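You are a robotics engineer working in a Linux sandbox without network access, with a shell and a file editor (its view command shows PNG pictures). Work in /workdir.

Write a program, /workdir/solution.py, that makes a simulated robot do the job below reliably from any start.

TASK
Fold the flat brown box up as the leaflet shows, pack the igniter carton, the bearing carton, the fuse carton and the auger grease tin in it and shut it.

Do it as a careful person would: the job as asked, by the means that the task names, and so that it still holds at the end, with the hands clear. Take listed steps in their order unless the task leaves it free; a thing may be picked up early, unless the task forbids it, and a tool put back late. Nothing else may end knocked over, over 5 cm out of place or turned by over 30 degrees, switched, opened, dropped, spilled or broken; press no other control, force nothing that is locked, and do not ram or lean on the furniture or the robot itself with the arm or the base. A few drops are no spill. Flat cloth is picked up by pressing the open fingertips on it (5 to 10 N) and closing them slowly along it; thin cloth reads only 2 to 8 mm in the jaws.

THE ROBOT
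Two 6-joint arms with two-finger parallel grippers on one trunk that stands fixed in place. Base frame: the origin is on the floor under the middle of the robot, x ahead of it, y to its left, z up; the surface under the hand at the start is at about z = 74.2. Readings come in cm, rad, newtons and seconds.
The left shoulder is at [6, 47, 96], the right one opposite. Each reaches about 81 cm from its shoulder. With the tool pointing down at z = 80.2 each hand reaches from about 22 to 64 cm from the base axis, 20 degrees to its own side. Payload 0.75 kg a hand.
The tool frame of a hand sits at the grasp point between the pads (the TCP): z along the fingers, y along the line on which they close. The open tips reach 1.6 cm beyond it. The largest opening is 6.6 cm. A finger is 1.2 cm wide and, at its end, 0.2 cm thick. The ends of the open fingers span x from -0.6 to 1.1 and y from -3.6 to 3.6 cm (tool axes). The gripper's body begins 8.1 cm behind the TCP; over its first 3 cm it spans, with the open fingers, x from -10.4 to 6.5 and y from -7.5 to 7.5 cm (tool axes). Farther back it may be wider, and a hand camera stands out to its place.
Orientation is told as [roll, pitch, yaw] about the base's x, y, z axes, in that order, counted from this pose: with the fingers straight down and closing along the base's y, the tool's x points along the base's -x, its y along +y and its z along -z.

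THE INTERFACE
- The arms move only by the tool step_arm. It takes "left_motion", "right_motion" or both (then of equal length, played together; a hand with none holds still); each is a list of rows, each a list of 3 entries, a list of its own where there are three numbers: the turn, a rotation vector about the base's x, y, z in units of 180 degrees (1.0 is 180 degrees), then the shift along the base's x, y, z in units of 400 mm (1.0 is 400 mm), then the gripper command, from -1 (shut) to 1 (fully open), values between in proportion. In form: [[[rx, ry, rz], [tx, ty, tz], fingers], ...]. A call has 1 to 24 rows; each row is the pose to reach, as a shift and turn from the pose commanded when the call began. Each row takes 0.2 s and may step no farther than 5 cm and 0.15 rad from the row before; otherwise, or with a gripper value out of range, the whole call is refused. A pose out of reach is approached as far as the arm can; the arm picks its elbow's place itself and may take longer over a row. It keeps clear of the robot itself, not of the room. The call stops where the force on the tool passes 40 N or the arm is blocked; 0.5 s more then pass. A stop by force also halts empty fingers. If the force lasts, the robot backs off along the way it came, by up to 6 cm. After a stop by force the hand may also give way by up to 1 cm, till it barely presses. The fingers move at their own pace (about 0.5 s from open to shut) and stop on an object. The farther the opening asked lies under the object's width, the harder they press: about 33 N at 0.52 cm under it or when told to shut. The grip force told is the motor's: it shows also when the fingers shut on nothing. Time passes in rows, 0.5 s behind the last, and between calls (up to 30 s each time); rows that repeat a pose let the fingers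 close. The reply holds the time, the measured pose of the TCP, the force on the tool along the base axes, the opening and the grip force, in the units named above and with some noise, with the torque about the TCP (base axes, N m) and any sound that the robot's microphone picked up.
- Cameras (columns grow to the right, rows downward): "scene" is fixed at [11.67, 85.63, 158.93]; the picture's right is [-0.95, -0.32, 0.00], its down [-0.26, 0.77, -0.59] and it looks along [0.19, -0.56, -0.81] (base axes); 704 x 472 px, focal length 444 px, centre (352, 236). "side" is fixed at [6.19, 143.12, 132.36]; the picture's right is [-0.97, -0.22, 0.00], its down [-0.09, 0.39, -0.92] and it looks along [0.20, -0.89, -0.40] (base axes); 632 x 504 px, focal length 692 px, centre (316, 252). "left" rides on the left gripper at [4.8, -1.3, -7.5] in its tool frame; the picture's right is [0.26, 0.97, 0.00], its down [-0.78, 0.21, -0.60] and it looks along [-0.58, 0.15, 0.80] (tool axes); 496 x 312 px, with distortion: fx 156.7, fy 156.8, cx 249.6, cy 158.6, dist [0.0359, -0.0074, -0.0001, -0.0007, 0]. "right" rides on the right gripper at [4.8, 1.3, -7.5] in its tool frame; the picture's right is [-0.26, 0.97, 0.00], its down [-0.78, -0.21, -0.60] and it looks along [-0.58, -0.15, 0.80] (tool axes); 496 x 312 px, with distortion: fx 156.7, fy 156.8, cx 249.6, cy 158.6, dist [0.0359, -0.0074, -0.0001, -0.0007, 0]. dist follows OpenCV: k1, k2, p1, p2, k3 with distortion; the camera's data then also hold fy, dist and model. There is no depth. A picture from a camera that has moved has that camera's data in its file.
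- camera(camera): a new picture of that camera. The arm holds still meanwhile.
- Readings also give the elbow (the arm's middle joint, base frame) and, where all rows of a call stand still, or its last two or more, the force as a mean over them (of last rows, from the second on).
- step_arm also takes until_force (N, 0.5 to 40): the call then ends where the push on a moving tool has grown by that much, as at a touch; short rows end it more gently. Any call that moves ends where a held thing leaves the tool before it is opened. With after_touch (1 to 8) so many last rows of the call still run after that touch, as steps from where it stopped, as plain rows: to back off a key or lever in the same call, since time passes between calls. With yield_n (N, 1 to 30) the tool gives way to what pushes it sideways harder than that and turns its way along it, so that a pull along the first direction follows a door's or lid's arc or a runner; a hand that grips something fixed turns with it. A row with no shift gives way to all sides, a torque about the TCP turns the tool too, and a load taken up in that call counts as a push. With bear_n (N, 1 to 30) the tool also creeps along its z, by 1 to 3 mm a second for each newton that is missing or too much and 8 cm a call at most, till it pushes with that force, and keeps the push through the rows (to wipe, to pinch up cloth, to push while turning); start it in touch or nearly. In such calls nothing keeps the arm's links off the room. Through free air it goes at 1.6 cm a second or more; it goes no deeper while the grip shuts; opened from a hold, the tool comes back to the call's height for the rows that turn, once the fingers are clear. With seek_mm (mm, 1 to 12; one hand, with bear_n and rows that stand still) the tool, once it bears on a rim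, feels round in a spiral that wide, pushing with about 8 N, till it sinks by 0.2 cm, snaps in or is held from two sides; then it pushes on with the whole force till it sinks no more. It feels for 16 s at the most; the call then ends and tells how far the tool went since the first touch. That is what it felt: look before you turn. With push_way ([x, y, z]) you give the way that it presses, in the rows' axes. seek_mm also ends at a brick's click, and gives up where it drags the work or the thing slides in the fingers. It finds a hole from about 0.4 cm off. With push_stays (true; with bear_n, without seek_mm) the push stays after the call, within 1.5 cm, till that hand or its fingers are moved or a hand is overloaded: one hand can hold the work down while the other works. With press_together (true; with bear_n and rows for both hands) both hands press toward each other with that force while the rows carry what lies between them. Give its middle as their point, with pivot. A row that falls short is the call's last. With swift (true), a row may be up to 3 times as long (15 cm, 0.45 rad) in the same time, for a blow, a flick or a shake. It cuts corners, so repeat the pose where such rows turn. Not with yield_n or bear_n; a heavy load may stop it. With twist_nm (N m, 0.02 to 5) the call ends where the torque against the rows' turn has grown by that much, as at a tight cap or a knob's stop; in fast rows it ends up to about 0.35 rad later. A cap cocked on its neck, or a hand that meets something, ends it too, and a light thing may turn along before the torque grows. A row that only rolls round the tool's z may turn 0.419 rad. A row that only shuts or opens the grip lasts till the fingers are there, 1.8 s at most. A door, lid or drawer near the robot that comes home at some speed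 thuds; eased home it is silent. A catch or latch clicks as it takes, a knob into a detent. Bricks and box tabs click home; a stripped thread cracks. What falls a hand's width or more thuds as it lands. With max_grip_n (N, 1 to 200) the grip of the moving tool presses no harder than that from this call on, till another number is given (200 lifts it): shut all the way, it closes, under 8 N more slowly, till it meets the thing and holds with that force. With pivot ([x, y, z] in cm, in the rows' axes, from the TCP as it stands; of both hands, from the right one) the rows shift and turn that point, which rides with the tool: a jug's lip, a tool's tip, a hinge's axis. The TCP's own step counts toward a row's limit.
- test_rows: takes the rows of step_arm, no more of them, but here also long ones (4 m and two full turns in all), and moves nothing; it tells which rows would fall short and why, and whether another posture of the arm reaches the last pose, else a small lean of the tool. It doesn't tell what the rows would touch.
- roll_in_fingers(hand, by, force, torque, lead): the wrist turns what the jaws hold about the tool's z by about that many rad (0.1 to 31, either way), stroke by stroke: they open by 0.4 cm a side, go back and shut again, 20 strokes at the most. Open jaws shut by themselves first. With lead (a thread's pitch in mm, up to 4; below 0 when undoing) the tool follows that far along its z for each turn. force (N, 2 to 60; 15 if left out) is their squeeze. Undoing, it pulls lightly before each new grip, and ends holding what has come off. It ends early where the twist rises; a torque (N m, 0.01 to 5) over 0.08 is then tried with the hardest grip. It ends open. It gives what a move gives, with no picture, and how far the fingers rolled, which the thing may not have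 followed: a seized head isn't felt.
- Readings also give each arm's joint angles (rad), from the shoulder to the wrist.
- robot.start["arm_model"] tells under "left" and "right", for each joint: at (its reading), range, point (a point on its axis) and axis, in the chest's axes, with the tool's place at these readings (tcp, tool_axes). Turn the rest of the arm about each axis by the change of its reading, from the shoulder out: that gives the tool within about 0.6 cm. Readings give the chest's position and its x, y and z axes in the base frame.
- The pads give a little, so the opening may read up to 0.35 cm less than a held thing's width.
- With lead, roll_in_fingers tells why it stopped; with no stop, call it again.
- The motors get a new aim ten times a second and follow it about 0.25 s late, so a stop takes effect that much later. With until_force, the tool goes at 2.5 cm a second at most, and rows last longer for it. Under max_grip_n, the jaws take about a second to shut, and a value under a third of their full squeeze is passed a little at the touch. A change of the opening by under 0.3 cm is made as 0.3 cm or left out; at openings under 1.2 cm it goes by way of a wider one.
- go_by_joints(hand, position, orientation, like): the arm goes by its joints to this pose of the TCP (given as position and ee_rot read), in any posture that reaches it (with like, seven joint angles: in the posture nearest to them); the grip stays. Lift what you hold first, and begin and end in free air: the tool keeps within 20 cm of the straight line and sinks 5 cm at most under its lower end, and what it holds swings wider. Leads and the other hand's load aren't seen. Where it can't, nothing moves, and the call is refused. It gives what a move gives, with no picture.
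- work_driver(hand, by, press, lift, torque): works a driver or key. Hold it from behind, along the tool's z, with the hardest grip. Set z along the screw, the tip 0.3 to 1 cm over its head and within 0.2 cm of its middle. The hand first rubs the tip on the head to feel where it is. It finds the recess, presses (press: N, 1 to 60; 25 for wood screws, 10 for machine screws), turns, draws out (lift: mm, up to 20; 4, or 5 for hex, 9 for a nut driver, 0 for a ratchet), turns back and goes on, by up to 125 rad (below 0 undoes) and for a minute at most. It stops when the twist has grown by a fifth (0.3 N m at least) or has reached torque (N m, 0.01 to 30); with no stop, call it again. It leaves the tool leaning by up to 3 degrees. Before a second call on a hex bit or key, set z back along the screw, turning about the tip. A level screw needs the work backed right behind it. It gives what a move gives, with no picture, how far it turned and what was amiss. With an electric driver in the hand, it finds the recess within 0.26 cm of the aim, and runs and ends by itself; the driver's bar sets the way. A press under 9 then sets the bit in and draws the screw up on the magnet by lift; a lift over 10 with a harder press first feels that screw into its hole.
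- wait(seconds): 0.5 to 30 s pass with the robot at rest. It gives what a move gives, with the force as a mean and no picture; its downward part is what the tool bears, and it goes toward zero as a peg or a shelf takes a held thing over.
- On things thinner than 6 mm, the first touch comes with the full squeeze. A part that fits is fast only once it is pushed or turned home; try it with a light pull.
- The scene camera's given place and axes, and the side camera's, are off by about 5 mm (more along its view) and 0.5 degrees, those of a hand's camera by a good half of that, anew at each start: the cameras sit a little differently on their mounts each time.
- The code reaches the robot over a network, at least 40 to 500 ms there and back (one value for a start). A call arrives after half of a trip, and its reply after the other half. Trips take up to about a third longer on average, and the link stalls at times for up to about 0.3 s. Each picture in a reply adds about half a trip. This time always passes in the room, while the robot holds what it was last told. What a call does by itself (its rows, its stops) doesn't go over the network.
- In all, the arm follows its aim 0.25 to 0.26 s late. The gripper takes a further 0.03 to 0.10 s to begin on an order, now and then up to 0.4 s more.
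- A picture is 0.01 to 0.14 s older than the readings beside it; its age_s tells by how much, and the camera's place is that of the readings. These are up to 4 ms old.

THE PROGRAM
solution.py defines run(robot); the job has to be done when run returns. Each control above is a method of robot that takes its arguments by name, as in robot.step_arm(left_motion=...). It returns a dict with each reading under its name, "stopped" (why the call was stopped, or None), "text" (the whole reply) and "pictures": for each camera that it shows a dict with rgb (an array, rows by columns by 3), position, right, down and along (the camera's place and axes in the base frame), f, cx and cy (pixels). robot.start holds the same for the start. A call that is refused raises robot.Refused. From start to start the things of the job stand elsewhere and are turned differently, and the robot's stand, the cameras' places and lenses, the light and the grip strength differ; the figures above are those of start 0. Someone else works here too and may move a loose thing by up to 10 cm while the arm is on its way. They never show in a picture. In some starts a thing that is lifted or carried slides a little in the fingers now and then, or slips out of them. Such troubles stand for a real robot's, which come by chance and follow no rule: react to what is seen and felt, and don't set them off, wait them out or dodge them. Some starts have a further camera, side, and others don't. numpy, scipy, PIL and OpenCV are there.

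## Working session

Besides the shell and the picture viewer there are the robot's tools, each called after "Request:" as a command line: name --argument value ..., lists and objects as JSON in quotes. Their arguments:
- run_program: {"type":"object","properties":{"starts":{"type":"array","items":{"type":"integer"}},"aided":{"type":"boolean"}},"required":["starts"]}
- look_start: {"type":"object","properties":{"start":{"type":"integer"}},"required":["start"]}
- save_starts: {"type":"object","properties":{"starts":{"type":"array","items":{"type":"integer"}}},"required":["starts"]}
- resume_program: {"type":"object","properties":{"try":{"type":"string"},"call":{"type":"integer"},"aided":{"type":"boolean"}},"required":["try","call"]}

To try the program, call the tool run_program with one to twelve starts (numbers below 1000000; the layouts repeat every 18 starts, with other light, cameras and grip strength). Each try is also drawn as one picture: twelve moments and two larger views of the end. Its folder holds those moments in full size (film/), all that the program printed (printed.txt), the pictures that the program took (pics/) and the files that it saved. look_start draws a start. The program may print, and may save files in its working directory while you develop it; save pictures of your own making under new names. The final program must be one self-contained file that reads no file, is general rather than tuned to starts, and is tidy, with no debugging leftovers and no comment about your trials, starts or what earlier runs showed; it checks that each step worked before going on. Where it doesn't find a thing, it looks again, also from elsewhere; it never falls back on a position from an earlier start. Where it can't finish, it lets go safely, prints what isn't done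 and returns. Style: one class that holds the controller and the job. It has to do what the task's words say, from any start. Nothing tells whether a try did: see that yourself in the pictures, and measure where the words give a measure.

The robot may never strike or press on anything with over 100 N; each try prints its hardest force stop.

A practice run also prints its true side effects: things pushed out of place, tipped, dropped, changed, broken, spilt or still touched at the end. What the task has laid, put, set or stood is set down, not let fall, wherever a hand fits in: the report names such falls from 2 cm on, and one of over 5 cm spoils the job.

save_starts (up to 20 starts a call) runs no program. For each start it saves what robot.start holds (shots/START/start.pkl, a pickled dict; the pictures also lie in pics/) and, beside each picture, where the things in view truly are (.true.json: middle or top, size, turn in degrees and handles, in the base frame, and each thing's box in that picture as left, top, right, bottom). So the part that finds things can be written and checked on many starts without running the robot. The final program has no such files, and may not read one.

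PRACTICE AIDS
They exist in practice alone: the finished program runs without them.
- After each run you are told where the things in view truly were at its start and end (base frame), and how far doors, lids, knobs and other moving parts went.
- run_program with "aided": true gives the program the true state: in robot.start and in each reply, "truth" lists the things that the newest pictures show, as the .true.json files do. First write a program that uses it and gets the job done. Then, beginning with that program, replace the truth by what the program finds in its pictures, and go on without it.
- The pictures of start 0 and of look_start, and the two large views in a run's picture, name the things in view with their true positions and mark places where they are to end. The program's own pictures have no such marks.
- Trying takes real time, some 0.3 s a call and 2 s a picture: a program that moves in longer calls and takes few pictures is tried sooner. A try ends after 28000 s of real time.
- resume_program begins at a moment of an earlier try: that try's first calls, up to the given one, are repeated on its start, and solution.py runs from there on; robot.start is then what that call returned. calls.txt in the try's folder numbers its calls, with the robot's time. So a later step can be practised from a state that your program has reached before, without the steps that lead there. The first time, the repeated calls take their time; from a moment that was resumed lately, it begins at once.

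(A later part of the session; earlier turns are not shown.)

```bash
cd /workdir && cat src/3_goods.py; cat ncc2.py
```

```text
class Part:
    # ---------------------------------------------------------------- looking about
    def aloft(self, x, y, height, yaw, lean_y=0, lean_x=0):
        """A waypoint for open fingertips, in the base frame."""
        R = tool(yaw, lean_y, lean_x)
        return pose_way(vec(x, y, TABLE + height) - 1.6 * R[:, 2], R, OPEN)

    def survey(self):
        """Find the blank, the goods and the table's top, and measure the arms' errors."""
        views = []
        for name, picture in self.robot.start['pictures'].items():
            self.balance(name, picture)
            views.append(self.new_view(name, picture))
        tour = (((33, 24, 25, 0, 0, 5), (33, -18, 25, 0, 0, 5)),
                ((37, 30, 23, -90, -10), (38, -32, 23, 90)),
                ((36, 20, 22, 60, -20, 5), (38, -13, 22, 90, 12)),
                ((30, 22, 22, -40, 10, 10), (33, -4, 21, -30, 30, 5)))
        for shift in (0, -4, 4):
            for places in tour:
                self.travel(*(self.aloft(x, y + shift, *rest) for x, y, *rest in places))
                views += self.views(*HANDS)
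            if self.find_blank(views):
                break
            views = self.views()
        else:
            raise RuntimeError('the flat box is not to be seen')
        self.map_table(views)
        for name in GOODS:
            self.goods[name] = self.find_good(views, name, (42, -15), 36)

    def look(self, *hands, tune=False, glance=False):
        """Fit the box's state to new pictures, taken with the named hands high over it; a glance uses fewer cameras."""
        for dx, dy, height in ((0, 0, 22), (4, 4, 26), (-4, -2, 24)):
            x, y = self.box[0] + dx, self.box[1]
            lid_is_up = 15 < self.angle('back') and self.angle('back') + self.angle('lid') < 150
            ways = {'left': self.aloft(min(x, 41), y + 15 + dy, height, 0, -15),
                    'right': self.aloft(min(x - 1, 41), min(y - 12 - dy, -3), height, 0, 20)}
            if lid_is_up:
                ways['left'] = self.aloft(min(x, 41), y + 32 - dy, height + 6, 0, -25)
            if hands:
                self.travel(**{hand: ways[hand] for hand in hands}, height=22 if lid_is_up else 9)
            if self.fit(self.views('scene', *HANDS) if glance else self.views(), tune):
                return
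            glance = False
        raise RuntimeError('the box does not look as it should')

    def calibrate(self):
        """Measure the arms' errors on the flat blank, in postures like those of the work."""
        views = []
        for left, right in (((33, 26, 12, -90, -30), (33, -8, 12, 90, 28)),
                            ((39, 20, 13, 90, -12), (40, -8, 11, 0, 30, 10)),
                            ((33, 30, 14, 0, -25), (32, -1, 13, -90, 10)),
                            ((35, 20, 12, -60, -50), (34, -6, 12, 20, 50)),
                            ((34, 34, 15, 150, 5, 15), (35, -6, 16, 150, 5, 15))):
            self.travel(self.aloft(*left), self.aloft(*right))
            views += self.views(*HANDS)
        self.fit(views, tune=True)

    # ---------------------------------------------------------------- handling the goods
    def footprint(self, name, pose):
        """The outline of a thing that lies at pose."""
        length, width = GOODS[name][:2]
        if name == TIN:
            corners = [vec(*cs(angle)) * length / 2 for angle in range(0, 360, 30)]
        else:
            corners = mirrored([(length / 2, -width / 2), (length / 2, width / 2)])
        return pose[:2] + np.array(corners) @ rot(Z, pose[2])[:2, :2].T

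    def neighbours(self, name):
        """The outlines of the other things."""
        return [self.footprint(other, pose) for other, pose in self.goods.items() if other != name and pose is not None]

    def hand_points(self, way, width):
        """Points on the outside of a hand's fingers, rail and cameras."""
        points = [(x * (0.6 + 0.32 * s), y * (width / 2 + out * (0.2 + 0.36 * s)), s)
                  for s in (0, 1, 2, 3, 4, 5, 7) for x in (-1, 0, 1) for y in (-1, 1) for out in (0, 1)]
        points += [(x, y, 9.3) for x in (-3, 3) for y in (-7.5, 0, 7.5)]
        points += [(x, y, s) for x, s in ((6.5, 8.5), (-7, 9.7), (-11.5, 11), (-11.5, 15)) for y in (-2.5, 2.5)]
        return way.p + (np.array(points) * (1, 1, -1) + 1.6 * Z) @ way.R.T

    def has_room(self, way, width, name):
        """Whether a hand there is clear of the robot's stand, the table, the leaflet, the other goods and the box."""
        points = self.hand_points(way, width)
        height = points[:, 2] - TABLE
        in_body = (points - way.p) @ way.R[:, 2] < -6
        if np.any((points[:, 0] < 19.5) & (height > 3) & (height < 11)) or height[in_body].min() < 3:
            return False
        if np.any(inside(self.leaflet, points) > 0.33 * height - 1):
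            return False
        if any(inside(other, points[height < 2.5]).max() > -0.35 for other in self.neighbours(name)):
            return False
        walls = self.shape(self.box)[0]
        walls = walls[walls[:, 2] > TABLE + 2, None]
        near = np.linalg.norm(walls[..., :2] - points[:, :2], axis=2) < 0.6
        return not np.any(near & (walls[..., 2] > points[:, 2] - 0.5))

    def hold_on(self, pose, rise, twist, lean, tilt=0):
        """The hand's pose about a thing that lies at pose, rise over the table."""
        R, (c, s) = rot(Z, pose[2] + twist) @ tool(0, tilt, lean), cs(lean)
        height = rise + 0.55 + 0.6 * abs(s) + 0.8 * c + abs(tilt) / 40
        return pose_way(vec(*pose[:2], TABLE + height) - 0.8 * R[:, 2], R)

    def holds(self, hand, name, pose, rise, slack, leans=LEANS, tilt=0, reach=EASY_REACH):
        """Ways for a hand to hold a thing that lies at pose: twist, lean, tilt and joint angles, the best first."""
        length, width = GOODS[name][:2]
        arm = self.arms[hand]
        for lean in leans:
            found = []
            for twist in range(0, 360, 20 if name == TIN else 90 if length == width else 180):
                way = self.hold_on(pose, rise, twist, lean, tilt)
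                q = self.joints_for(arm, way.p, way.R) if self.stretch(hand, way) <= reach else None
                if q is None or abs(q[5]) > 2.8 or q[4] < 0.3:
                    continue
                if self.has_room(way, min(OPEN, width + slack), name):
                    found.append((abs(q[5]) + 2 * abs(q[3]), twist, lean, tilt, q))
            yield from (hold[1:] for hold in sorted(found, key=lambda hold: hold[0]))

    def takes(self, hand, name):
        """The holds on a thing where it lies; at full stretch or with the jaws aslant only if need be."""
        pose = self.goods[name]
        for slant, reach in ((0, EASY_REACH), (0, FULL_REACH), (12, FULL_REACH), (20, FULL_REACH), (28, EASY_REACH)):
            found = [hold for tilt in dict.fromkeys((slant, -slant))
                     for hold in self.holds(hand, name, pose, self.rise_at(pose), 2, tilt=tilt, reach=reach)]
            if found:
                return found
        return []

    def plan_transfer(self, hand, name, targets, rise):
        """Holds at the thing and at the first of targets that it can be brought to, or None."""
        takes = self.takes(hand, name)
        leans = list(dict.fromkeys(take[1] for take in takes))
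        for target in targets if takes else ():
            for twist, lean, _, q in self.holds(hand, name, target, rise, 0.9, leans):
                take = min((take for take in takes if take[1] == lean), key=lambda take: abs(take[3][5] - q[5]))
                return SimpleNamespace(hand=hand, take=take[:3], slot=self.in_box(target), place=(rise, twist, lean))

    def in_box(self, pose):
        return np.r_[self.axes[:2, :2].T @ (pose[:2] - self.box[:2]), pose[2] - self.box[2]]

    def in_room(self, slot):
        return self.box[:3] + np.r_[self.axes[:2, :2] @ slot[:2], slot[2]]

    def rise_at(self, pose):
        """The height of what a thing rests on: the box's floor or the table."""
        u, v, _ = self.in_box(pose)
        return CARD if abs(u) < 10 and abs(v) < 9 else 0.

    def search_goods(self, near=(30, -24)):
        """Look for the things that have been lost from sight, from one place after another."""
        places = ((30, -24, 90, -15), (42, -16, 90, -15), (30, -8, 0, 0, -15), (30, -32, 0, 0, -15),
                  (30, 0, 0, 15, -15), (42, -16, -90, 15), (38, -8, 90, 20), (38, -34, 90, -5))
        for x, y, *turned in sorted(places, key=lambda place: np.hypot(place[0] - near[0], place[1] - near[1])):
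            lost = [name for name, pose in self.goods.items() if pose is None]
            if not lost:
                return
            self.travel(right=self.aloft(x, y, 24, *turned))
            views = self.views('right')
            self.goods.update({name: self.find_good(views, name, (42, -12), 38) for name in lost})
        for name, pose in self.goods.items():
            if pose is None:
                raise RuntimeError(f'the {name} is not to be seen')

    def still_there(self, hand, name):
        """Look for a thing with a hand's camera, and tell whether it lies where it was last seen."""
        before = self.goods[name]
        now = self.goods[name] = self.find_good(self.views(hand), name, before, 17, self.rise_at(before))
        if now is None:
            return False
        turned = 0 if name == TIN else (now[2] - before[2] + 45) % 90 - 45
        if np.linalg.norm(now[:2] - before[:2]) > 1.2 or abs(turned) > 8:
            return False
        now[2] = before[2] + turned
        return True

    def line_up(self, name, choose, height):
        """Bring the fingertips just over a thing, looking on the way; gives choose's plan, or None if it is packed.

        From close by a camera may miss a long thing's end, so the later rounds do without the last look."""
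        for i, back in enumerate((8.5, 8.5, 12, 6.5, 10)):
            self.search_goods()
            if self.angle('front') > 83 and self.is_packed(name):
                return None
            plan = choose(name)
            take = self.hold_on(self.goods[name], 0, *plan.take)
            over = changed(take, p=take.p - back * take.R[:, 2], grip=OPEN)
            self.travel(**{plan.hand: over}, height=height, max_grip_n=GOODS_GRIP)
            if self.still_there(plan.hand, name):
                take = self.hold_on(self.goods[name], self.rise_at(self.goods[name]), *plan.take)
                self.move(**{plan.hand: self.raised(take, 2.6, min(OPEN, GOODS[name][1] + 2))}, free=[plan.hand])
                if i > 1 or self.still_there(plan.hand, name):
                    return plan
        raise RuntimeError(f'the {name} cannot be got hold of')

    def transfer(self, name, choose, height):
        """Pick a thing up and set it down where choose(name) plans to, passing height over the table."""
        plan = self.line_up(name, choose, height)
        if plan is None:
            return
        hand, pose, width = plan.hand, self.goods[name], GOODS[name][1]
        take = self.hold_on(pose, self.rise_at(pose), *plan.take)

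        def place(rise=0., grip=None):
            return self.raised(self.hold_on(self.in_room(plan.slot), *plan.place), rise, grip)

        def held():
            return abs(self.arms[hand].width - width) < 0.6

        self.move(**{hand: take}, step=1.5, free=[hand])
        self.move(**{hand: self.raised(take, 0, 0)}, dwell=7)
        base = np.insert(self.footprint(name, pose), 2, TABLE + self.rise_at(pose), axis=1)
        self.goods[name], self.carrying = None, (base - take.p) @ take.R
        try:
            if not held():
                raise RuntimeError(f'the {name} is not between the fingers')
            if plan.place[0]:
                self.approach(lambda: {hand: place()}, gaps=(5.6, 1.2), height=height)
            else:
                self.travel(**{hand: place(1.2)}, height=height)
            self.move(**{hand: place(-0.1)}, step=0.5)
        except RuntimeError:
            if held():
                self.travel(**{hand: take}, height=height)
            raise
        finally:
            self.carrying = None
        self.move(**{hand: place(0, min(OPEN, width + 0.9))}, dwell=3)
        self.move(**{hand: place(4)}, step=1.5)
        self.move(**{hand: [place(7), place(9, OPEN)]}, free=[hand])
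        self.goods[name] = self.find_good(self.views(hand), name, self.in_room(plan.slot), 12, plan.place[0])

    def in_the_way(self, name, pose):
        """Whether a thing lies where the box will be folded, or where the right hand could hardly fetch it then."""
        far = np.linalg.norm(pose[:2] - self.arms['right'].points[1, :2]) > FULL_REACH + 2
        return far or self.footprint(name, pose)[:, 1].max() > self.free_line

    def free_places(self, name, places):
        """Those of places that are on the table and clear of everything, the roomy ones first."""
        for gap, margin in ((2.4, 0.8), (1.0, 0.8), (1.0, -0.5)):
            for place in places:
                corners = self.footprint(name, place)
                if (inside(self.table, corners).min() > margin and inside(self.leaflet, corners).max() < -3
                        and all(gap_between(corners, other) > gap for other in self.neighbours(name))):
                    yield place

    def plan_parking(self, name):
        """Plan to set a thing aside; out of the right hand's reach, the left turns it and brings it nearer."""
        yaws = (0, 90) if GOODS[name][0] > GOODS[name][1] else (0,)
        places = [vec(x, y, yaw) for x in range(27, 62) for y in np.arange(-40, -19, 0.5) for yaw in yaws]
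        places = [p for p in places if not self.in_the_way(name, p + 0.7 * Y)]
        places.sort(key=lambda p: p[0] - 4 * (name == IGNITER and p[2] == 0) + 0.6 * abs(p[1] + 23))
        plan = self.plan_transfer('right', name, self.free_places(name, places), 0)
        if plan is None and not self.takes('right', name):
            edges = self.shape(self.box)[0][::3]
            places = [vec(x, y, 55) for x in range(28, 46, 2) for y in range(-4, 10, 2)]
            places = sorted((p for p in places if inside(self.footprint(name, p), edges).max() < -0.7), key=sum)
            plan = self.plan_transfer('left', name, self.free_places(name, places), 0)
        if plan is None:
            raise RuntimeError(f'the {name} cannot be set aside')
        return plan

    def clear_the_table(self):
        """Set aside whatever lies where the box will be folded."""
        for _ in range(10):
            self.search_goods()
            names = [name for name in GOODS if self.in_the_way(name, self.goods[name])]
            if not names:
                return
            try:
                self.transfer(min(names, key=lambda name: self.goods[name][1]), self.plan_parking, 4.5)
            except RuntimeError:
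                self.back_off()
            if self.arms['left'].grip and self.here('left').p[2] < TABLE + 16:
                self.travel(left=self.aloft(33, 24, 20, 0))
        raise RuntimeError('the table could not be cleared')

    def is_packed(self, name):
        pose = self.goods[name]
        return pose is not None and np.all(np.abs(self.footprint(name, self.in_box(pose))) < (10.1, 9.1))

    def plan_packing(self, name):
        """Plan to put a thing in its slot, or else to where it is easier to get at."""
        slots = [SLOTS[name] + vec(du, dv, 0) for du in (0, -0.5, 0.5, -1, 1) for dv in (0, -0.5, 0.5)]
        return (self.plan_transfer('right', name, map(self.in_room, slots), CARD)
                or self.plan_transfer('left', name, map(self.in_room, slots), CARD) or self.plan_parking(name))

    def pack(self):
        """Put the things in one by one, then look for all of them afresh."""
        def put_in(name):
            if not self.stands_at(PACKING_PLACE):
                self.bring(PACKING_PLACE)
                self.goods = dict.fromkeys(GOODS)
            self.transfer(name, self.plan_packing, 7.8)

        self.attempt('bringing the box up', lambda: self.bring(PACKING_PLACE), lambda: self.stands_at(PACKING_PLACE))
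        for _ in range(3):
            for name in GOODS:
                self.attempt(f'packing the {name}', lambda: put_in(name), lambda: self.is_packed(name), 4)
            self.goods = dict.fromkeys(GOODS)
            self.search_goods(self.box[:2])
            if all(map(self.is_packed, GOODS)):
                return
        raise RuntimeError('not all the things are in the box')
from dev import *
class R: start=pickle.load(open('shots/4/start.pkl','rb'))
s=BoxPacker(R); s.view_pose=lambda v,c=0:v.pose
P=pickle.load(open('pairs.pkl','rb')); g=np.random.default_rng(0)
for p in P:
    for v in p[3:]: v.rgb=v.rgb.astype('f4')
for half,blur,log in((1.5,1,1),(2,1,1),(2.4,1,1),(2,2,1),(2.8,1,1),(2.4,1,0),(2.4,1,2)):
    def score(n,p,a,b,shift=0):
        A,B=(cv2.GaussianBlur(s.from_above(v,v.rgb,c,h,GOODS[n][2],.12)[0],(0,0),blur) for v,h,c in((a,half,p),(b,half+1,p+shift)))
        if log==1: A,B=np.log(A+8),np.log(B+8)
        if log==2: A,B=((x+8)/(x+8).sum(2,keepdims=True) for x in(A,B))
        return cv2.matchTemplate(B,A,cv2.TM_CCOEFF_NORMED).max()
    good=sorted((round(score(*p[1:]),2),p[0][-7:],p[1][:3]) for p in P)
    bad=sorted(((round(score(*p[1:],vec(*cs(g.uniform(0,360)),0)*g.uniform(3,8)),2),p[1][:3]) for p in P for _ in range(3)),reverse=True)
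    print(half,blur,log,'good',good[:5],good[10][0],'bad',bad[:3],bad[10][0],bad[30][0])
```

```bash
cd /workdir && cat src/4_sides.py src/5_front.py
```

```text
class Part:
    # ---------------------------------------------------------------- shifting the box
    def station(self, x, y, clearance, stiff=0.4, box=None):
        """A place near x and y that keeps the box off the leaflet; stiff weighs a retreat toward the robot."""
        points = self.shape(np.r_[0, 0, 0, (self.box if box is None else box)[3:]])[0]
        points = points[(points[:, 0] > 9) & (points[:, 2] < TABLE + 1)][::3]

        def cost(place):
            crowding = clearance + inside(self.leaflet, points @ rot(Z, place[2]).T + place).max()
            retreat = x + 0.1 * abs(place[2]) - place[0]
            return 3 * max(0, crowding) + stiff * max(0, retreat) + np.abs(place - (x, y, 0)) @ (0.3, 0.2, 0.06)

        return min((vec(x + dx, y + dy, yaw) for dx in np.arange(-4, 1.3, 0.25) for dy in range(-4, 3, 2)
                    for yaw in range(-6, 13, 2) if dy + yaw / 3 <= 1), key=cost)

    def stands_at(self, place, within=(2, 2, 7)):
        return np.all(np.abs(place - self.box[:3]) < within)

    def drag(self, place):
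        """Slide the flat blank under the fingertips; the right hand joins in where it can reach."""
        def point(v):
            return vec(np.clip(31 - self.box[0] + v * cs(self.box[2])[1], 0, 8), v, CARD)

        def fingers(points, push=0, rise=0):
            return {hand: self.spot(at + rise * Z, tool(0) if hand == 'left' else tool(90, 25), grip=0, push=-push * Z)
                    for hand, at in points.items()}

        for patience in np.linspace(1, 2.5, 8):
            if self.stands_at(place, patience * vec(0.7, 1.5, 3)):
                return
            both = self.reaches('right', fingers({'right': point(-12)}, rise=-1)['right'])
            points = {'left': point(19), 'right': point(-12)} if both else {'left': point(4)}
            self.approach(lambda: fingers(points), gaps=(3, 0.7), max_grip_n=200)
            gap, yaw = place - self.box[:3], self.box[2]
            self.bear(**fingers(points, 11))
            points = {hand: self.tip(hand) for hand in points}
            self.box[:2] += 1.05 * gap[:2] + 0.3 * unit(gap[:2] + 1e-6)
            self.box[2] += both * (gap[2] + np.clip(gap[2], -2, 2))
            self.move(**fingers(points, 11), step=2)
            self.move(**fingers(points, rise=4))
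            self.box[:3] = place if both else np.r_[place[:2], yaw / 2]
            self.doubt[:3] = 1 + np.abs(gap) / 5 + (0, 0, 8 * (not both))
            self.look(*HANDS, tune=True)
        raise RuntimeError('the flat box does not slide into place')

    def carry(self, hand, hold, place):
        """Slide the box to a place by a wall, at the waypoint hold(grip)."""
        for _ in range(3):
            if self.stands_at(place, (0.45, 1.2, 2.5)):
                return
            self.approach(lambda: {hand: hold(4.5)}, gaps=(4, 0), height=7, max_grip_n=200)
            self.move(**{hand: hold(0)}, dwell=3)
            self.box[:3] = place
            self.move(**{hand: hold(0)}, step=2)
            self.move(**{hand: hold(4.5)}, dwell=2)
            self.move(**{hand: self.raised(hold(4.5), 4)})
            self.look(*HANDS)

    def far_wall(self, grip):
        """The left hand's hold on the far side wall, leaning in and away from what stands beyond."""
        return self.spot((9.45, 2, 2.6), tool(90, -22, 16), grip=grip)

    # ---------------------------------------------------------------- the sides
    def break_side(self, end, slant):
        """Lift a flat side: both hands pinch from its edge to the floor, take a deeper hold in turn and bend it."""
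        m = 1 if end == 'far' else -1
        pivots = {'left': vec(m * 9.1, 6, CARD), 'right': vec(m * 9.1, -6, CARD)}
        leans = {'left': ([0], [0]), 'right': ([9, 42], [25, 17 if m > 0 else 25])}

        def pinch(hands, tilt, width=None, rise=0., grip=None):
            push = np.interp(tilt, [9, 24, 42], [19, 14, 12]) * (rise == 0)
            return {hand: self.spot(pivots[hand] + rise * Z, tool(90, np.interp(tilt, *leans[hand]), m * tilt), -m * X,
                                    width or self.arms[hand].width, grip, -push * Z) for hand in hands}

        def shut(hands, force):
            self.bear(**pinch(hands, slant, OPEN))
            pivots.update({hand: self.tip(hand) for hand in hands})
            self.move(**pinch(hands, slant, 6.0, grip=4.1), max_grip_n=force, dwell=5)

        def let_go(hand, tilt):
            self.move(**pinch([hand], tilt, rise=0.1), dwell=0)
            self.move(**pinch([hand], tilt, OPEN, 0.1, OPEN), dwell=2)

        def check(least):
            if max(self.arms[hand].width for hand in HANDS) < least:
                raise RuntimeError(f'the {end} side slipped from the fingers')

        if m < 0:
            self.carry('left', self.far_wall, self.stations['near'])
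        self.approach(lambda: pinch(HANDS, slant, OPEN, grip=OPEN))
        self.expect(end + ' side', 15, 15)
        shut(HANDS, 9)
        check(5.2)
        self.move(**pinch(HANDS, 5), swing=0.04)
        for hand in sorted(HANDS, key=lambda hand: self.arms[hand].width):
            check(5.0)
            self.move(**pinch([hand], 5, OPEN, grip=OPEN), dwell=2)
            shut([hand], 11 if hand == 'left' else 13)
        for tilt in (9, 24):
            check(4.3)
            self.move(**pinch(HANDS, tilt), swing=0.05)
            for hand in HANDS:
                pivots[hand] = vec(m * (14.7 - self.arms[hand].width), pivots[hand][1], self.tip(hand)[2])
        let_go('left', 24)
        leans['left'] = [0], [-12]
        self.move(**pinch(['left'], 22, OPEN))
        self.move(**pinch(['right'], 42), swing=0.05)
        let_go('right', 42)
        self.move(*([pinch([hand], 0, OPEN, rise)[hand] for rise in (0.3, 8)] for hand in HANDS))
        self.look(*HANDS)

    def sweep_side(self, end):
        """With the floor held down, bend a side far enough over for it to spring back upright."""
        m, name = 1 if end == 'far' else -1, end + ' side'

        def hold():
            return self.spot((0, 5, CARD), tool(-90, -35), grip=0, push=-15 * Z)

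        def finger(u, height, push=(0, 0, 0)):
            R = tool(90, 28, m * np.interp(u, [10, 15], [0, 2]))
            return self.spot((m * u, -4.5, height), R, m * X, OPEN, OPEN, push)

        def beside():
            c, s = cs(self.angle(name))
            return finger(11.35 + 4.93 * c, max(0.2, 4.93 * s - 1.8))

        def bend(angle, push=0):
            c, s = cs(angle)
            r, drop = np.interp(angle, [80, 120], [4.93, 4.0]), np.interp(angle, [80, 120], [1.6, 0])
            return finger(10.15 + r * c + 0.15 * s, max(0.2 + 0.05 * push, 0.15 + r * s - 0.15 * c - drop),
                          (-m * push * (s if angle > 90 else 1), 0, push * min(c, 0)))

        def short():
            u, _, height = self.tip('right')
            return self.overbend - np.degrees(np.arctan2(height - 0.15, m * u - 10.15))

        self.approach(lambda: {'left': hold(), 'right': beside()}, max_grip_n=200)
        self.bear(left=hold())
        self.move(right=beside(), dwell=2)
        start, top = self.angle(name), 150
        self.expect(name, 70, 25)
        self.move(right=bend(start, 6), step=0.5)
        self.move(right=[bend(angle, 6) for angle in np.linspace(start, top, int(top - start) // 6 + 2)[1:]], step=0.7)
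        for _ in range(2 if m > 0 else 1):
            if short() > (1.5 if m > 0 else 3):
                top = min(top + (1.5 if m > 0 else 1.1) * short(), 172)
                self.move(right=bend(top, 6), step=0.5)
        self.move(right=self.anchored('right', bend(top, 11)))
        for _ in range(4):
            self.call('wait', seconds=2)
            if short() < -3:
                break
        self.move(right=[bend(135), bend(115), finger(13, 7)])
        self.move(left=self.here('left', 3 * Z))
        self.expect(name, 85, 10)
        ears = end + ' front ear', end + ' back ear'
        for ear in ears:
            self.expect(ear, -15, 14)
        self.look(*HANDS)
        for ear in ears:
            self.expect(ear, min(map(self.angle, ears)), 6)
        if self.angle(name) > 65:
            self.overbend += np.clip((87.5 - self.angle(name)) / 0.7, -8, 8)

    def fold_side(self, end):
        """Stand a side wall up; each new pinch on a flat side is made at another slant."""
        name, slants, self.overbend = end + ' side', [-3, -1.5, -4.5, -2, -3.5, -2.5], 147

        def step():
            if self.angle(name) > 17:
                self.sweep_side(end)
            else:
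                self.break_side(end, slants.pop())

        self.attempt(f'folding the {name}', step, lambda: self.angle(name) > 82, len(slants))
        if self.angle(name) < 85:
            self.attempt(f'straightening the {name}', step)
class Part:
    # ---------------------------------------------------------------- the ears and the front wall
    def hold_floor(self, hand, v, R, push=15):
        """Hold the box down with shut fingertips on its floor."""
        def hold():
            return {hand: self.spot((0, v, CARD), R, grip=0, push=-push * Z)}

        self.approach(hold, gaps=(3, 0.7), height=7, max_grip_n=200)
        self.bear(**hold())

    def bend_ear(self, name):
        """Walk an ear round with the outer finger, then squeeze it toward its side wall with the inner one."""
        m, e = 1 if 'far' in name else -1, 1 if 'back' in name else -1
        hand, top = ('left', 163) if e > 0 else ('right', 158)

        def finger(angle, which, width=None, gap=0., height=0.8, push=0, reach=4.3):
            c, s = cs(angle)
            out, tilt = vec(m * c, e * s, 0), np.interp(angle, [0, 40], [10, 0])
            crease = vec(m * 10.2, e * 9.35, height + tilt / 9)
            point = crease + reach * vec(-m * s, e * c, 0) + (0.55 * abs(s) + 0.15 + gap) * out
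            if width is None:
                width = 10.3 - m * point[0] + np.interp(angle, [45, 70, 100, 140], [0.3, 1.4, 1.4, 0])
            return self.spot(point, tool(-90 * e, -24 * e, m * tilt), which * m * X, width, width, -push * out)

        start = np.clip(self.angle(name) - (3 if m > 0 else 10), -90, -10 if m > 0 else -25)
        before = self.box[:3].copy()
        self.approach(lambda: {hand: finger(start, 1, 6, 1.6)}, gaps=(4.5, 0), height=7)
        self.expect(name, 60, 40)
        walk = [finger(angle, 1, np.interp(angle, [30, 80], [6, 4]), push=4) for angle in np.linspace(start, 100, 11)]
        self.move(**{hand: walk + [finger(70, 1, 3), finger(50, 1, 3, 0.5), finger(40, 1, 3, 2, reach=6.6)]}, step=1.5)
        self.move(**{hand: [finger(40, -1, 3, 2, reach=6.6), finger(40, -1, 3, 0.6)]
                     + [finger(angle, -1, push=3) for angle in np.linspace(50, 125, 7)]}, step=1.5)
        self.move(**{hand: [finger(angle, -1) for angle in np.linspace(133, top, 4)]}, step=1.5, dwell=5)
        reached = m * self.tip(hand)[0] > 7.5
        self.move(**{hand: [finger(angle, -1) for angle in (150, 135, 120, 100)]
                     + [finger(80, -1, 5.6, 1, height) for height in (0.8, 7)]}, step=1.5)
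        self.expect(name, 83, 30)
        self.look(hand)
        if not reached or not self.stands_at(before, (1, 1, 4)):
            self.expect(name, 20, 45)
            raise RuntimeError(f'the box gave way to the {name}')

    def fold_ears(self, which, y):
        """Turn the front or the back ears in, with the box brought to about y."""
        names = [f'{end} {which} ear' for end in ('far', 'near')]
        holder = ('left', 4, tool(-90, -32)) if which == 'front' else ('right', -2, tool(0, 25))

        def bend_both():
            place = self.station(35.7, y, 1.5, 2)
            if which == 'front':
                self.carry('left', self.far_wall, place)
            else:
                self.bring(place)
            self.hold_floor(*holder)
            for name in names:
                if self.angle(name) < 60:
                    self.bend_ear(name)
                    if self.angle(name) > 60:
                        self.expect(name, 85, 0)
            self.move(**{holder[0]: self.here(holder[0], 7 * Z)}, free=holder[:1])

        self.attempt(f'folding the {which} ears', bend_both, lambda: min(map(self.angle, names)) > 60, 4)

    def front_slope(self):
        return self.angle('front') + (self.angle('rim') + self.angle('inner')) / 2

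    def lift_front(self):
        """Tilt the blank by a side wall, get a finger under the front panels and bend them up."""
        def wall(grip, tilt=0, push=0):
            height = 2.8 + 36.4 * np.tan(np.radians(tilt))
            return self.spot((10.35, -1, height), tool(90, -25 - tilt), grip=grip, push=-push * Z)

        def finger(angle, push=0, gap=0):
            (c, s), lean = cs(angle), np.interp(angle, [12, 60], [35, 20])
            point = (5.5, -9.15 - 10.4 * c + 2 * cs(lean + 3)[1] - gap, 0.15 + 10.4 * s - 2 * cs(lean + 3)[0])
            return self.spot(point, tool(0, lean), -Y, 5, 5, push * vec(0, s, c))

        self.approach(lambda: {'left': wall(3.5), 'right': finger(10, gap=3.5)}, gaps=(4, 0))
        self.move(wall(0), max_grip_n=25, dwell=4)
        self.move(wall(0, 3.5))
        self.move(right=finger(10), step=1)
        self.move(wall(0, 0, 12))
        self.move(right=[finger(angle, 4) for angle in np.linspace(10, 75, 10)[1:]], step=2)
        self.move(right=[finger(angle) for angle in (60, 45, 30)] + [finger(25, gap=4)], step=2)
        self.move(wall(3), dwell=3)
        self.move(self.here('left', 5 * Z))
        for name, angle, doubt in (('front', 30, 12), ('rim', 0, 3), ('inner', 0, 4)):
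            self.expect(name, angle, doubt)
        self.look(*HANDS)

    def roll_front(self):
        """Push the front wall upright, and with one finger behind it roll its inner wall over with the other."""
        fresh = self.angle('rim') + self.angle('inner') < 50

        def low(angle, gap=0):
            c, s = cs(angle)
            return self.spot((0, -9.45 - 10 * c - gap, 10 * s - 1.65), tool(0, 28), Y, 1.5, 1.5, (0, 4 * (gap == 0), 0))

        def roll(angle, grip=None):
            (c, s), (c2, s2) = cs(angle), cs(min(0.7 * angle, 90))
            lean = min(28 if fresh else 10, np.interp(angle, [90, 115, 135, 160], [28, 24, 13, 0]))
            r = np.interp(angle, [90, 125, 160, 180], [3.6, 4.1, 4.1, 3.8])
            v, height = -9.15 + 0.68 * s2 + r * s - 0.15 * c, 5.05 + 0.68 * c2 + r * c + 0.15 * s
            width = np.interp(angle, [0, 40, 70], [1.5, 0.8, 0.1]) + (v + 9.3) / cs(lean)[0]
            force = np.interp(angle, [0, 30, 110, 140, 170, 180], [3, 5, 7, 10, 10, 4])
            push = force * (vec(0, c, -s) if angle < 90 else -Z)
            return self.spot((0, v, height), tool(0, lean), Y, width, width if grip is None else grip, push)

        def behind(v, height, width=OPEN):
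            return self.spot((0, v, height), tool(0, 10), -Y, width, width, (0, 5 * (v > -10), 0))

        if fresh:
            self.approach(lambda: {'right': low(self.front_slope(), 3)}, gaps=(4, 0), height=11)
            self.move(right=[low(angle) for angle in np.linspace(self.front_slope(), 85, 6)] + [roll(0)], step=1.5)
            self.move(right=[roll(angle) for angle in range(10, 91, 10)], step=1)
        else:
            self.approach(lambda: {'right': behind(-15, 2.8)}, gaps=(5, 0), height=11)
            self.move(right=[behind(-11.3, 2.8), behind(-9.5, 4.3), behind(-9.5, 4.3, 4.7)], step=1)
        for name, angle, doubt in (('front', 60, 20), ('rim', 50, 20), ('inner', 65, 25)):
            self.expect(name, angle, doubt)
        for first, last in ((100, 130), (140, 150), (160, 160), (170, 170), (180, 180)):
            self.move(right=[roll(angle) for angle in range(first, last + 1, 10)], step=1)

    def click_tabs(self):
        """Squeeze the double wall shut, then stroke down it with a light grip till its tabs click into their slots."""
        def jaws(height, grip=None, push=0):
            return self.spot((0, -8.8, height), tool(0), grip=grip, push=-push * Z)

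        def finger(height, push=0):
            return self.spot((0, -8.45, height), tool(-60), grip=0, push=-push * Z)

        if self.arms['right'].grip > 3:
            self.approach(lambda: {'right': jaws(1.6, 4)}, gaps=(5, 0), height=8)
        for squeeze in (8, 6, 11):
            self.move(right=self.here('right', grip=0), max_grip_n=200, dwell=3)
            if self.arms['right'].width > 1.5:
                raise RuntimeError('the inner wall is caught')
            self.move(right=self.here('right'), max_grip_n=squeeze, dwell=2)
            foot = self.here('right', (0.4 - self.tip('right')[2]) * Z)
            self.move(right=changed(foot, push=-10 * Z), step=0.3, dwell=3)
            self.move(right=self.here('right', 0.3 * Z, 2.6), dwell=2)
            if self.clicks > 1:
                return
            self.move(right=jaws(6.8), max_grip_n=200, free=['right'])
            self.move(right=finger(6.5), free=['right'])
            self.bear(right=finger(5.3, 20))
            self.move(right=finger(6.8))
            if self.clicks > 1:
                return
            self.move(right=[jaws(6.8, 4), jaws(1.6)], free=['right'])

    def close_front(self):
        self.hold_floor('left', 4, tool(90, -32), 18)
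        if self.angle('front') < 83:
            self.roll_front()
        self.click_tabs()
        for name, angle in (('front', 90), ('rim', 80), ('inner', 100)):
            self.expect(name, angle, 4 if self.clicks > 1 else 20)
        self.back_off()
        self.look(*HANDS)

    def fold_front(self):
        self.attempt('lifting the front wall', self.lift_front, lambda: self.front_slope() > 20)
        self.attempt('rolling the front wall over', self.close_front,
                     lambda: self.angle('front') > 83 and self.clicks > 0, 4)
        for name, angle in (('front', 90), ('rim', 82), ('inner', 98), ('far side', 90), ('near side', 90),
                            ('far front ear', 90), ('near front ear', 90)):
            self.expect(name, angle, 0)

    def front_wall(self, grip, height=2.5, tilt=0, push=0):
        """The right hand's hold on the finished front wall, by which it may tip the box toward itself."""
        c, s = cs(tilt)
        point = (0, -9.3 + 0.5 * c - height * s, 0.5 * s + height * c)
        return self.spot(point, tool(0, 1 + tilt), grip=grip, push=-push * Z)

    def bring(self, place):
        """Slide the box to a place by its front wall; the hand leans out where an upright one cannot reach."""
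        if self.stretch('right', self.front_wall(0)) > EASY_REACH:
            self.carry('right', lambda grip: self.spot((-4, -8.8, 2.8), tool(0, 1, 30), grip=grip), place)
        self.carry('right', self.front_wall, place)
```

```bash
cd /workdir && cat src/6_lid.py src/9_tail.py
```

```text
class Part:
    # ---------------------------------------------------------------- the back wall and the lid
    def lid_frame(self, back=None, lid=None):
        """The middle of the lid's hinge, the way along the lid and the way out of its inner face."""
        if back is None:
            back, lid = self.angle('back'), self.angle('lid')
        return vec(0, 9.15, CARD / 2) + 4.94 * vec(0, *cs(back)), vec(0, *cs(back + lid)), vec(0, *cs(back + lid + 90))

    def raise_lid(self):
        """Tip the box by its front wall, get a finger under the lid's end and swing lid and back wall up."""
        def finger(back, lid, gap=0, drop=2.5):
            hinge, along, _ = self.lid_frame(back, lid)
            lean = np.interp(back + lid, [10, 60, 120], [35, 25, 15])
            c, s = cs(lean + 3)
            return self.spot(hinge + 21.3 * along + vec(0, gap - drop * s, -drop * c), tool(0, -lean), Y, OPEN, OPEN)

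        start = max(4, self.angle('back') + 0.8 * self.angle('lid'))
        if start < 10:
            self.approach(lambda: {'right': self.front_wall(3, 1), 'left': finger(4, 4, 5)},
                          gaps=(5.5, 2, 0), height=7, max_grip_n=200)
            self.move(right=self.front_wall(0, 1), dwell=3)
            self.move(right=[self.front_wall(0, 1, tilt, 6) for tilt in (10, 16)], dwell=3)
            self.move(left=finger(4, 4), step=1)
            self.move(right=self.front_wall(0, 1, 0, 6))
            self.move(right=self.front_wall(3, 1), dwell=2)
            self.move(right=self.front_wall(3, 7))
            for name in ('back', 'lid', 'flap'):
                self.expect(name, 3, 5)
        else:
            self.approach(lambda: {'left': finger(start, 0, 4)}, gaps=(4, 0), height=22)
        self.hold_floor('right', -2, tool(0, 25))
        self.move(left=[finger(angle / 1.64, angle / 2.05) for angle in np.linspace(start, 107, 12)], step=2, dwell=8)
        self.move(left=[finger(*angles) for angles in ((85, 15), (70, 12), (55, 10), (42, 8))]
                  + [finger(42, 8, 2), finger(42, 8, 2, -4)], step=2)
        self.move(right=self.here('right', 7 * Z), free=['right'])
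        for name, angle, doubt in (('back', 35, 12), ('lid', 8, 10), ('flap', 0, 5)):
            self.expect(name, angle, doubt)
        self.look(*HANDS)

    def bend_wing(self, end):
        """Take a wing loosely between the jaws and turn it over its crease."""
        m, name = 1 if end == 'far' else -1, end + ' wing'

        def jaws(angle, grip=None, back=0):
            (hinge, along, inward), (c, s) = self.lid_frame(), cs(angle)
            across = m * c * X + s * inward
            slant = cs(np.interp(angle, [0, 60], [13, 22]))
            pointing = -slant[0] * along - slant[1] * across
            point = hinge + m * 9.67 * X + 13 * along + 1.9 * across - back * pointing
            return self.grasp(point, pointing, m * s * X - c * inward, grip)

        start = self.angle(name)
        self.approach(lambda: {'left': jaws(start, OPEN, 6)}, gaps=(0,), height=22)
        self.expect(name, 40, 30)
        self.move(left=jaws(start, OPEN), free=['left'])
        self.move(left=jaws(start, 0.45), dwell=3)
        self.move(left=[jaws(angle) for angle in np.linspace(start, 118, 9)[1:]], dwell=6)
        self.move(left=[jaws(angle) for angle in np.linspace(118, 65, 6)[1:]])
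        self.move(left=jaws(65, 3), dwell=2)
        self.move(left=jaws(65, 3, 10), free=['left'])
        self.expect(name, 58, 15)
        self.watch_lid()

    def press_wing(self, end):
        """Push a wing over with one finger and squeeze it flat on the lid, so that it springs back square."""
        m, name = 1 if end == 'far' else -1, end + ' wing'

        def jaws(out, height, width, roll=0, back=0):
            (hinge, along, inward), (c, s) = self.lid_frame(), cs(roll)
            closing = c * inward + m * s * X
            point = hinge + (13.3 + back) * along + m * (9.67 + out + 1.15 * c) * X + (height - 1.15 * s) * inward
            return self.grasp(point - width / 2 * closing, -along, -closing, width)

        path = [(-0.9, 2.8, 4.6, 0), (-1.1, 2.9, 4.4, 28), (-2.3, 2.1, 2.5, 12), (-3, 1, 1.15, 0), (-3.1, 0.15, 0, 0)]
        self.approach(lambda: {'left': jaws(3, 2.55, 4.6, 0, 9)}, gaps=(0,), height=22)
        self.expect(name, 75, 25)
        self.move(left=jaws(3, 2.55, 4.6), free=['left'])
        for place in path:
            self.move(left=jaws(*place), step=0.5, dwell=1 if place[2] else 8)
        self.move(left=[jaws(*place) for place in path[-2::-1]] + [jaws(1.5, 2.8, 4.6)], step=1)
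        self.move(left=jaws(1.5, 2.8, 4.6, 0, 9), free=['left'])
        self.expect(name, 92, 15)
        self.watch_lid()

    def bend_flap(self):
        """Pinch the lid's flap and turn it over its crease, with the lid giving way a little."""
        def jaws(angle, grip=None, back=0):
            share = np.interp(angle, [50, 113], [1, 0.6])
            hinge, along, inward = self.lid_frame(share * self.angle('back'), share * self.angle('lid'))
            c, s = cs(angle)
            across = c * along + s * inward
            return self.grasp(hinge + 17.31 * along + (1.7 + back) * across, -across, s * along - c * inward, grip)

        self.hold_box(vec(35, 2, -13))
        start = self.angle('flap')
        self.approach(lambda: {'left': jaws(start, OPEN, 6)}, gaps=(0,), height=24)
        self.expect('flap', 40, 30)
        self.move(left=jaws(start, OPEN), free=['left'])
        self.move(left=jaws(start, 0), dwell=3)
        self.move(left=[jaws(angle) for angle in np.linspace(start, 113, 10)[1:]], dwell=6)
        self.move(left=[jaws(angle) for angle in np.linspace(113, 65, 6)[1:]])
        self.move(left=jaws(65, 3), dwell=2)
        self.move(left=jaws(65, 3, 6), free=['left'])
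        self.expect('flap', 56, 15)
        self.watch_lid()

    def watch_lid(self):
        for name in ('back', 'lid'):
            self.expect(name, self.angle(name), 6)
        self.look('left')

    def hold_box(self, place):
        """Have the box stand at a place, held down by the right hand."""
        if not self.arms['right'].push.any() or not self.stands_at(place, (1.5, 3, 5)):
            self.bring(place)
            self.hold_floor('right', 3, tool(0, 20), 21)

    def fold_wing(self, end, place):
        name = end + ' wing'

        def step():
            self.hold_box(place)
            if self.angle(name) > 45:
                self.press_wing(end)
            else:
                self.bend_wing(end)

        self.attempt(f'folding the {name}', step, lambda: self.angle(name) > 87, 6)

    def fold_back(self):
        self.attempt('raising the back wall', self.raise_lid, lambda: self.angle('back') > 22)

    def fold_lid_edges(self):
        self.fold_wing('far', vec(37.5, 2, 11))
        self.fold_wing('near', vec(35, 2, -13))
        self.attempt('bending the flap', self.bend_flap, lambda: self.angle('flap') > 42)

    # ---------------------------------------------------------------- shutting
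    def shut_lid(self):
        """The left hand swings the lid over, then backs the box up; the right tucks the flap in and presses it home."""
        def rim(push=0, v=-8.55, height=5.25):
            return self.spot((0, v, height), tool(0, 42), grip=0, push=-push * Z)

        def pusher(back, lid, gap=0, push=0, shift=0):
            hinge, along, inward = self.lid_frame(back, lid)
            point = hinge + np.interp(back + lid, [90, 140], [14, 8]) * along - (0.6 + gap) * inward + shift * Y
            return self.waypoint(point, tool(-90, -np.interp(back + lid, [45, 120], [55, 50])), 0, push * inward)

        def backing(gap, height):
            return self.waypoint((0, 9.9 + gap, height), tool(-90, -30), OPEN)

        def corner(lid, flap, slack=0, back=0):
            (hinge, along, inward), (c, s) = self.lid_frame(90, lid), cs(flap)
            on_lid = hinge + 14.71 * along - 0.15 * inward
            on_flap = hinge + 17.31 * along + 2.85 * (c * along + s * inward) + 0.15 * (s * along - c * inward)
            closing = unit(on_lid - on_flap)
            on_flap, pointing = on_flap - slack * closing, np.cross(closing, X)
            middle = (on_lid + on_flap) / 2 - back * pointing
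            return self.grasp(middle, pointing, closing, np.linalg.norm(on_lid - on_flap))

        def on_top(lid, slope, width=3.4, push=0):
            (hinge, along, inward), (c, s) = self.lid_frame(90, lid), cs(slope)
            closing = -c * along - s * inward
            middle = hinge + 14.71 * along - 0.15 * inward - width / 2 * closing
            return self.grasp(middle, np.cross(closing, X), closing, width, push * inward)

        back, lid = self.angle('back'), self.angle('lid')
        self.approach(lambda: {'right': rim(), 'left': pusher(back, lid, 1, shift=8)},
                      gaps=(2, 0.5), height=22, max_grip_n=200)
        self.bear(right=rim(15))
        for name, angle, doubt in (('back', 60, 25), ('lid', 30, 25)):
            self.expect(name, angle, doubt)
        swing = ((35, 10), (50, 12), (70, 12), (88, 14), (90, 25), (90, 32), (90, 42), (90, 52))
        path = [(back, lid)] + [angles for angles in swing if sum(angles) > back + lid]
        self.move(left=[pusher(*angles) for angles in path], step=2)
        self.move(right=[rim(), rim(0, -14.5, 8), rim(0, -17.5, 12)], free=['right'])
        self.move(left=[pusher(90, angle, push=2) for angle in (60, 66)], step=1)
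        for name, angle, doubt in (('back', 88, 4), ('lid', 66, 8)):
            self.expect(name, angle, doubt)
        self.look()
        self.move(right=[corner(66, 55, 1.5, 7), corner(66, 55, 1.5, 3)], free=['right'])
        self.move(right=corner(70, 55, 1.3), step=1)
        self.move(left=[pusher(90, 66, 2), backing(2.5, 8), backing(1.5, 3)], free=['left'])
        self.move(left=backing(-0.1, 3), step=0.5)
        self.move(right=[corner(70, flap) for flap in (55, 70, 85, 97, 110)], step=0.6)
        self.move(right=corner(79, 110), step=0.5)
        self.move(right=[on_top(80, 45), on_top(82, 30), on_top(84, 12), on_top(85, 3, 1.5)], step=0.6)
        self.move(right=on_top(92, 0, 1.5, 8), step=0.5, dwell=4)
        self.move(self.here('left', vec(0, 4, 8)), self.here('right', vec(0, -2, 8)), step=1, free=HANDS)
        for name, angle, doubt in (('back', 88, 8), ('lid', 93, 15), ('flap', 85, 15)):
            self.expect(name, angle, doubt)
        self.call('wait', seconds=5)
        self.look(*HANDS)

    def is_shut(self):
        return self.angle('back') > 80 and self.angle('back') + self.angle('lid') > 174
class Part:
    # ---------------------------------------------------------------- the job
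    def attempt(self, what, step, done=None, tries=3):
        """Repeat a step till done() sees that it has worked; a step that checks itself needs no done."""
        for _ in range(tries):
            if done and done():
                return
            try:
                step()
                if not done:
                    return
            except RuntimeError:
                self.recover()
        if not (done and done()):
            raise RuntimeError(f'{what} did not succeed')

    def recover(self):
        self.back_off()
        self.look(*HANDS)

    def prepare(self):
        """Find everything, and choose where the blank is to lie while each of its sides is folded."""
        self.survey()
        far_side_up = np.where(np.equal(STATE, 'far side'), 90., 0)
        self.stations = {'far': self.station(32.5, 7.3, 4), 'near': self.station(39.7, 5, 0.5, 8, far_side_up)}
        self.free_line = min(-19, self.stations['near'][1] - 22.5)

    def far_side(self):
        self.attempt('sliding the blank into place', lambda: self.drag(self.stations['far']))
        self.attempt('measuring the arms', self.calibrate)
        self.fold_side('far')

    def stages(self):
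        return [('finding the things', self.prepare),
                ('making room on the table', self.clear_the_table),
                ('folding the far side', self.far_side),
                ('folding the near side', lambda: self.fold_side('near')),
                ('folding the front ears', lambda: self.fold_ears('front', 7)),
                ('folding the front wall', self.fold_front),
                ('folding the back ears', lambda: self.fold_ears('back', 1)),
                ('folding the back wall', self.fold_back),
                ("folding the lid's wings and flap", self.fold_lid_edges),
                ('packing', self.pack),
                ('shutting the lid', lambda: self.attempt('shutting the lid', self.shut_lid, self.is_shut, 4))]

    def run(self):
        stages = self.stages()
        for i, (_, stage) in enumerate(stages):
            try:
                stage()
            except (RuntimeError, ValueError, cv2.error, self.robot.Refused) as trouble:
                with suppress(self.robot.Refused):
                    self.back_off()
                print(f"Stopped: {trouble}. Not done: {', '.join(what for what, _ in stages[i:])}.")
                return
        print('The box is folded, packed and shut.')
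```

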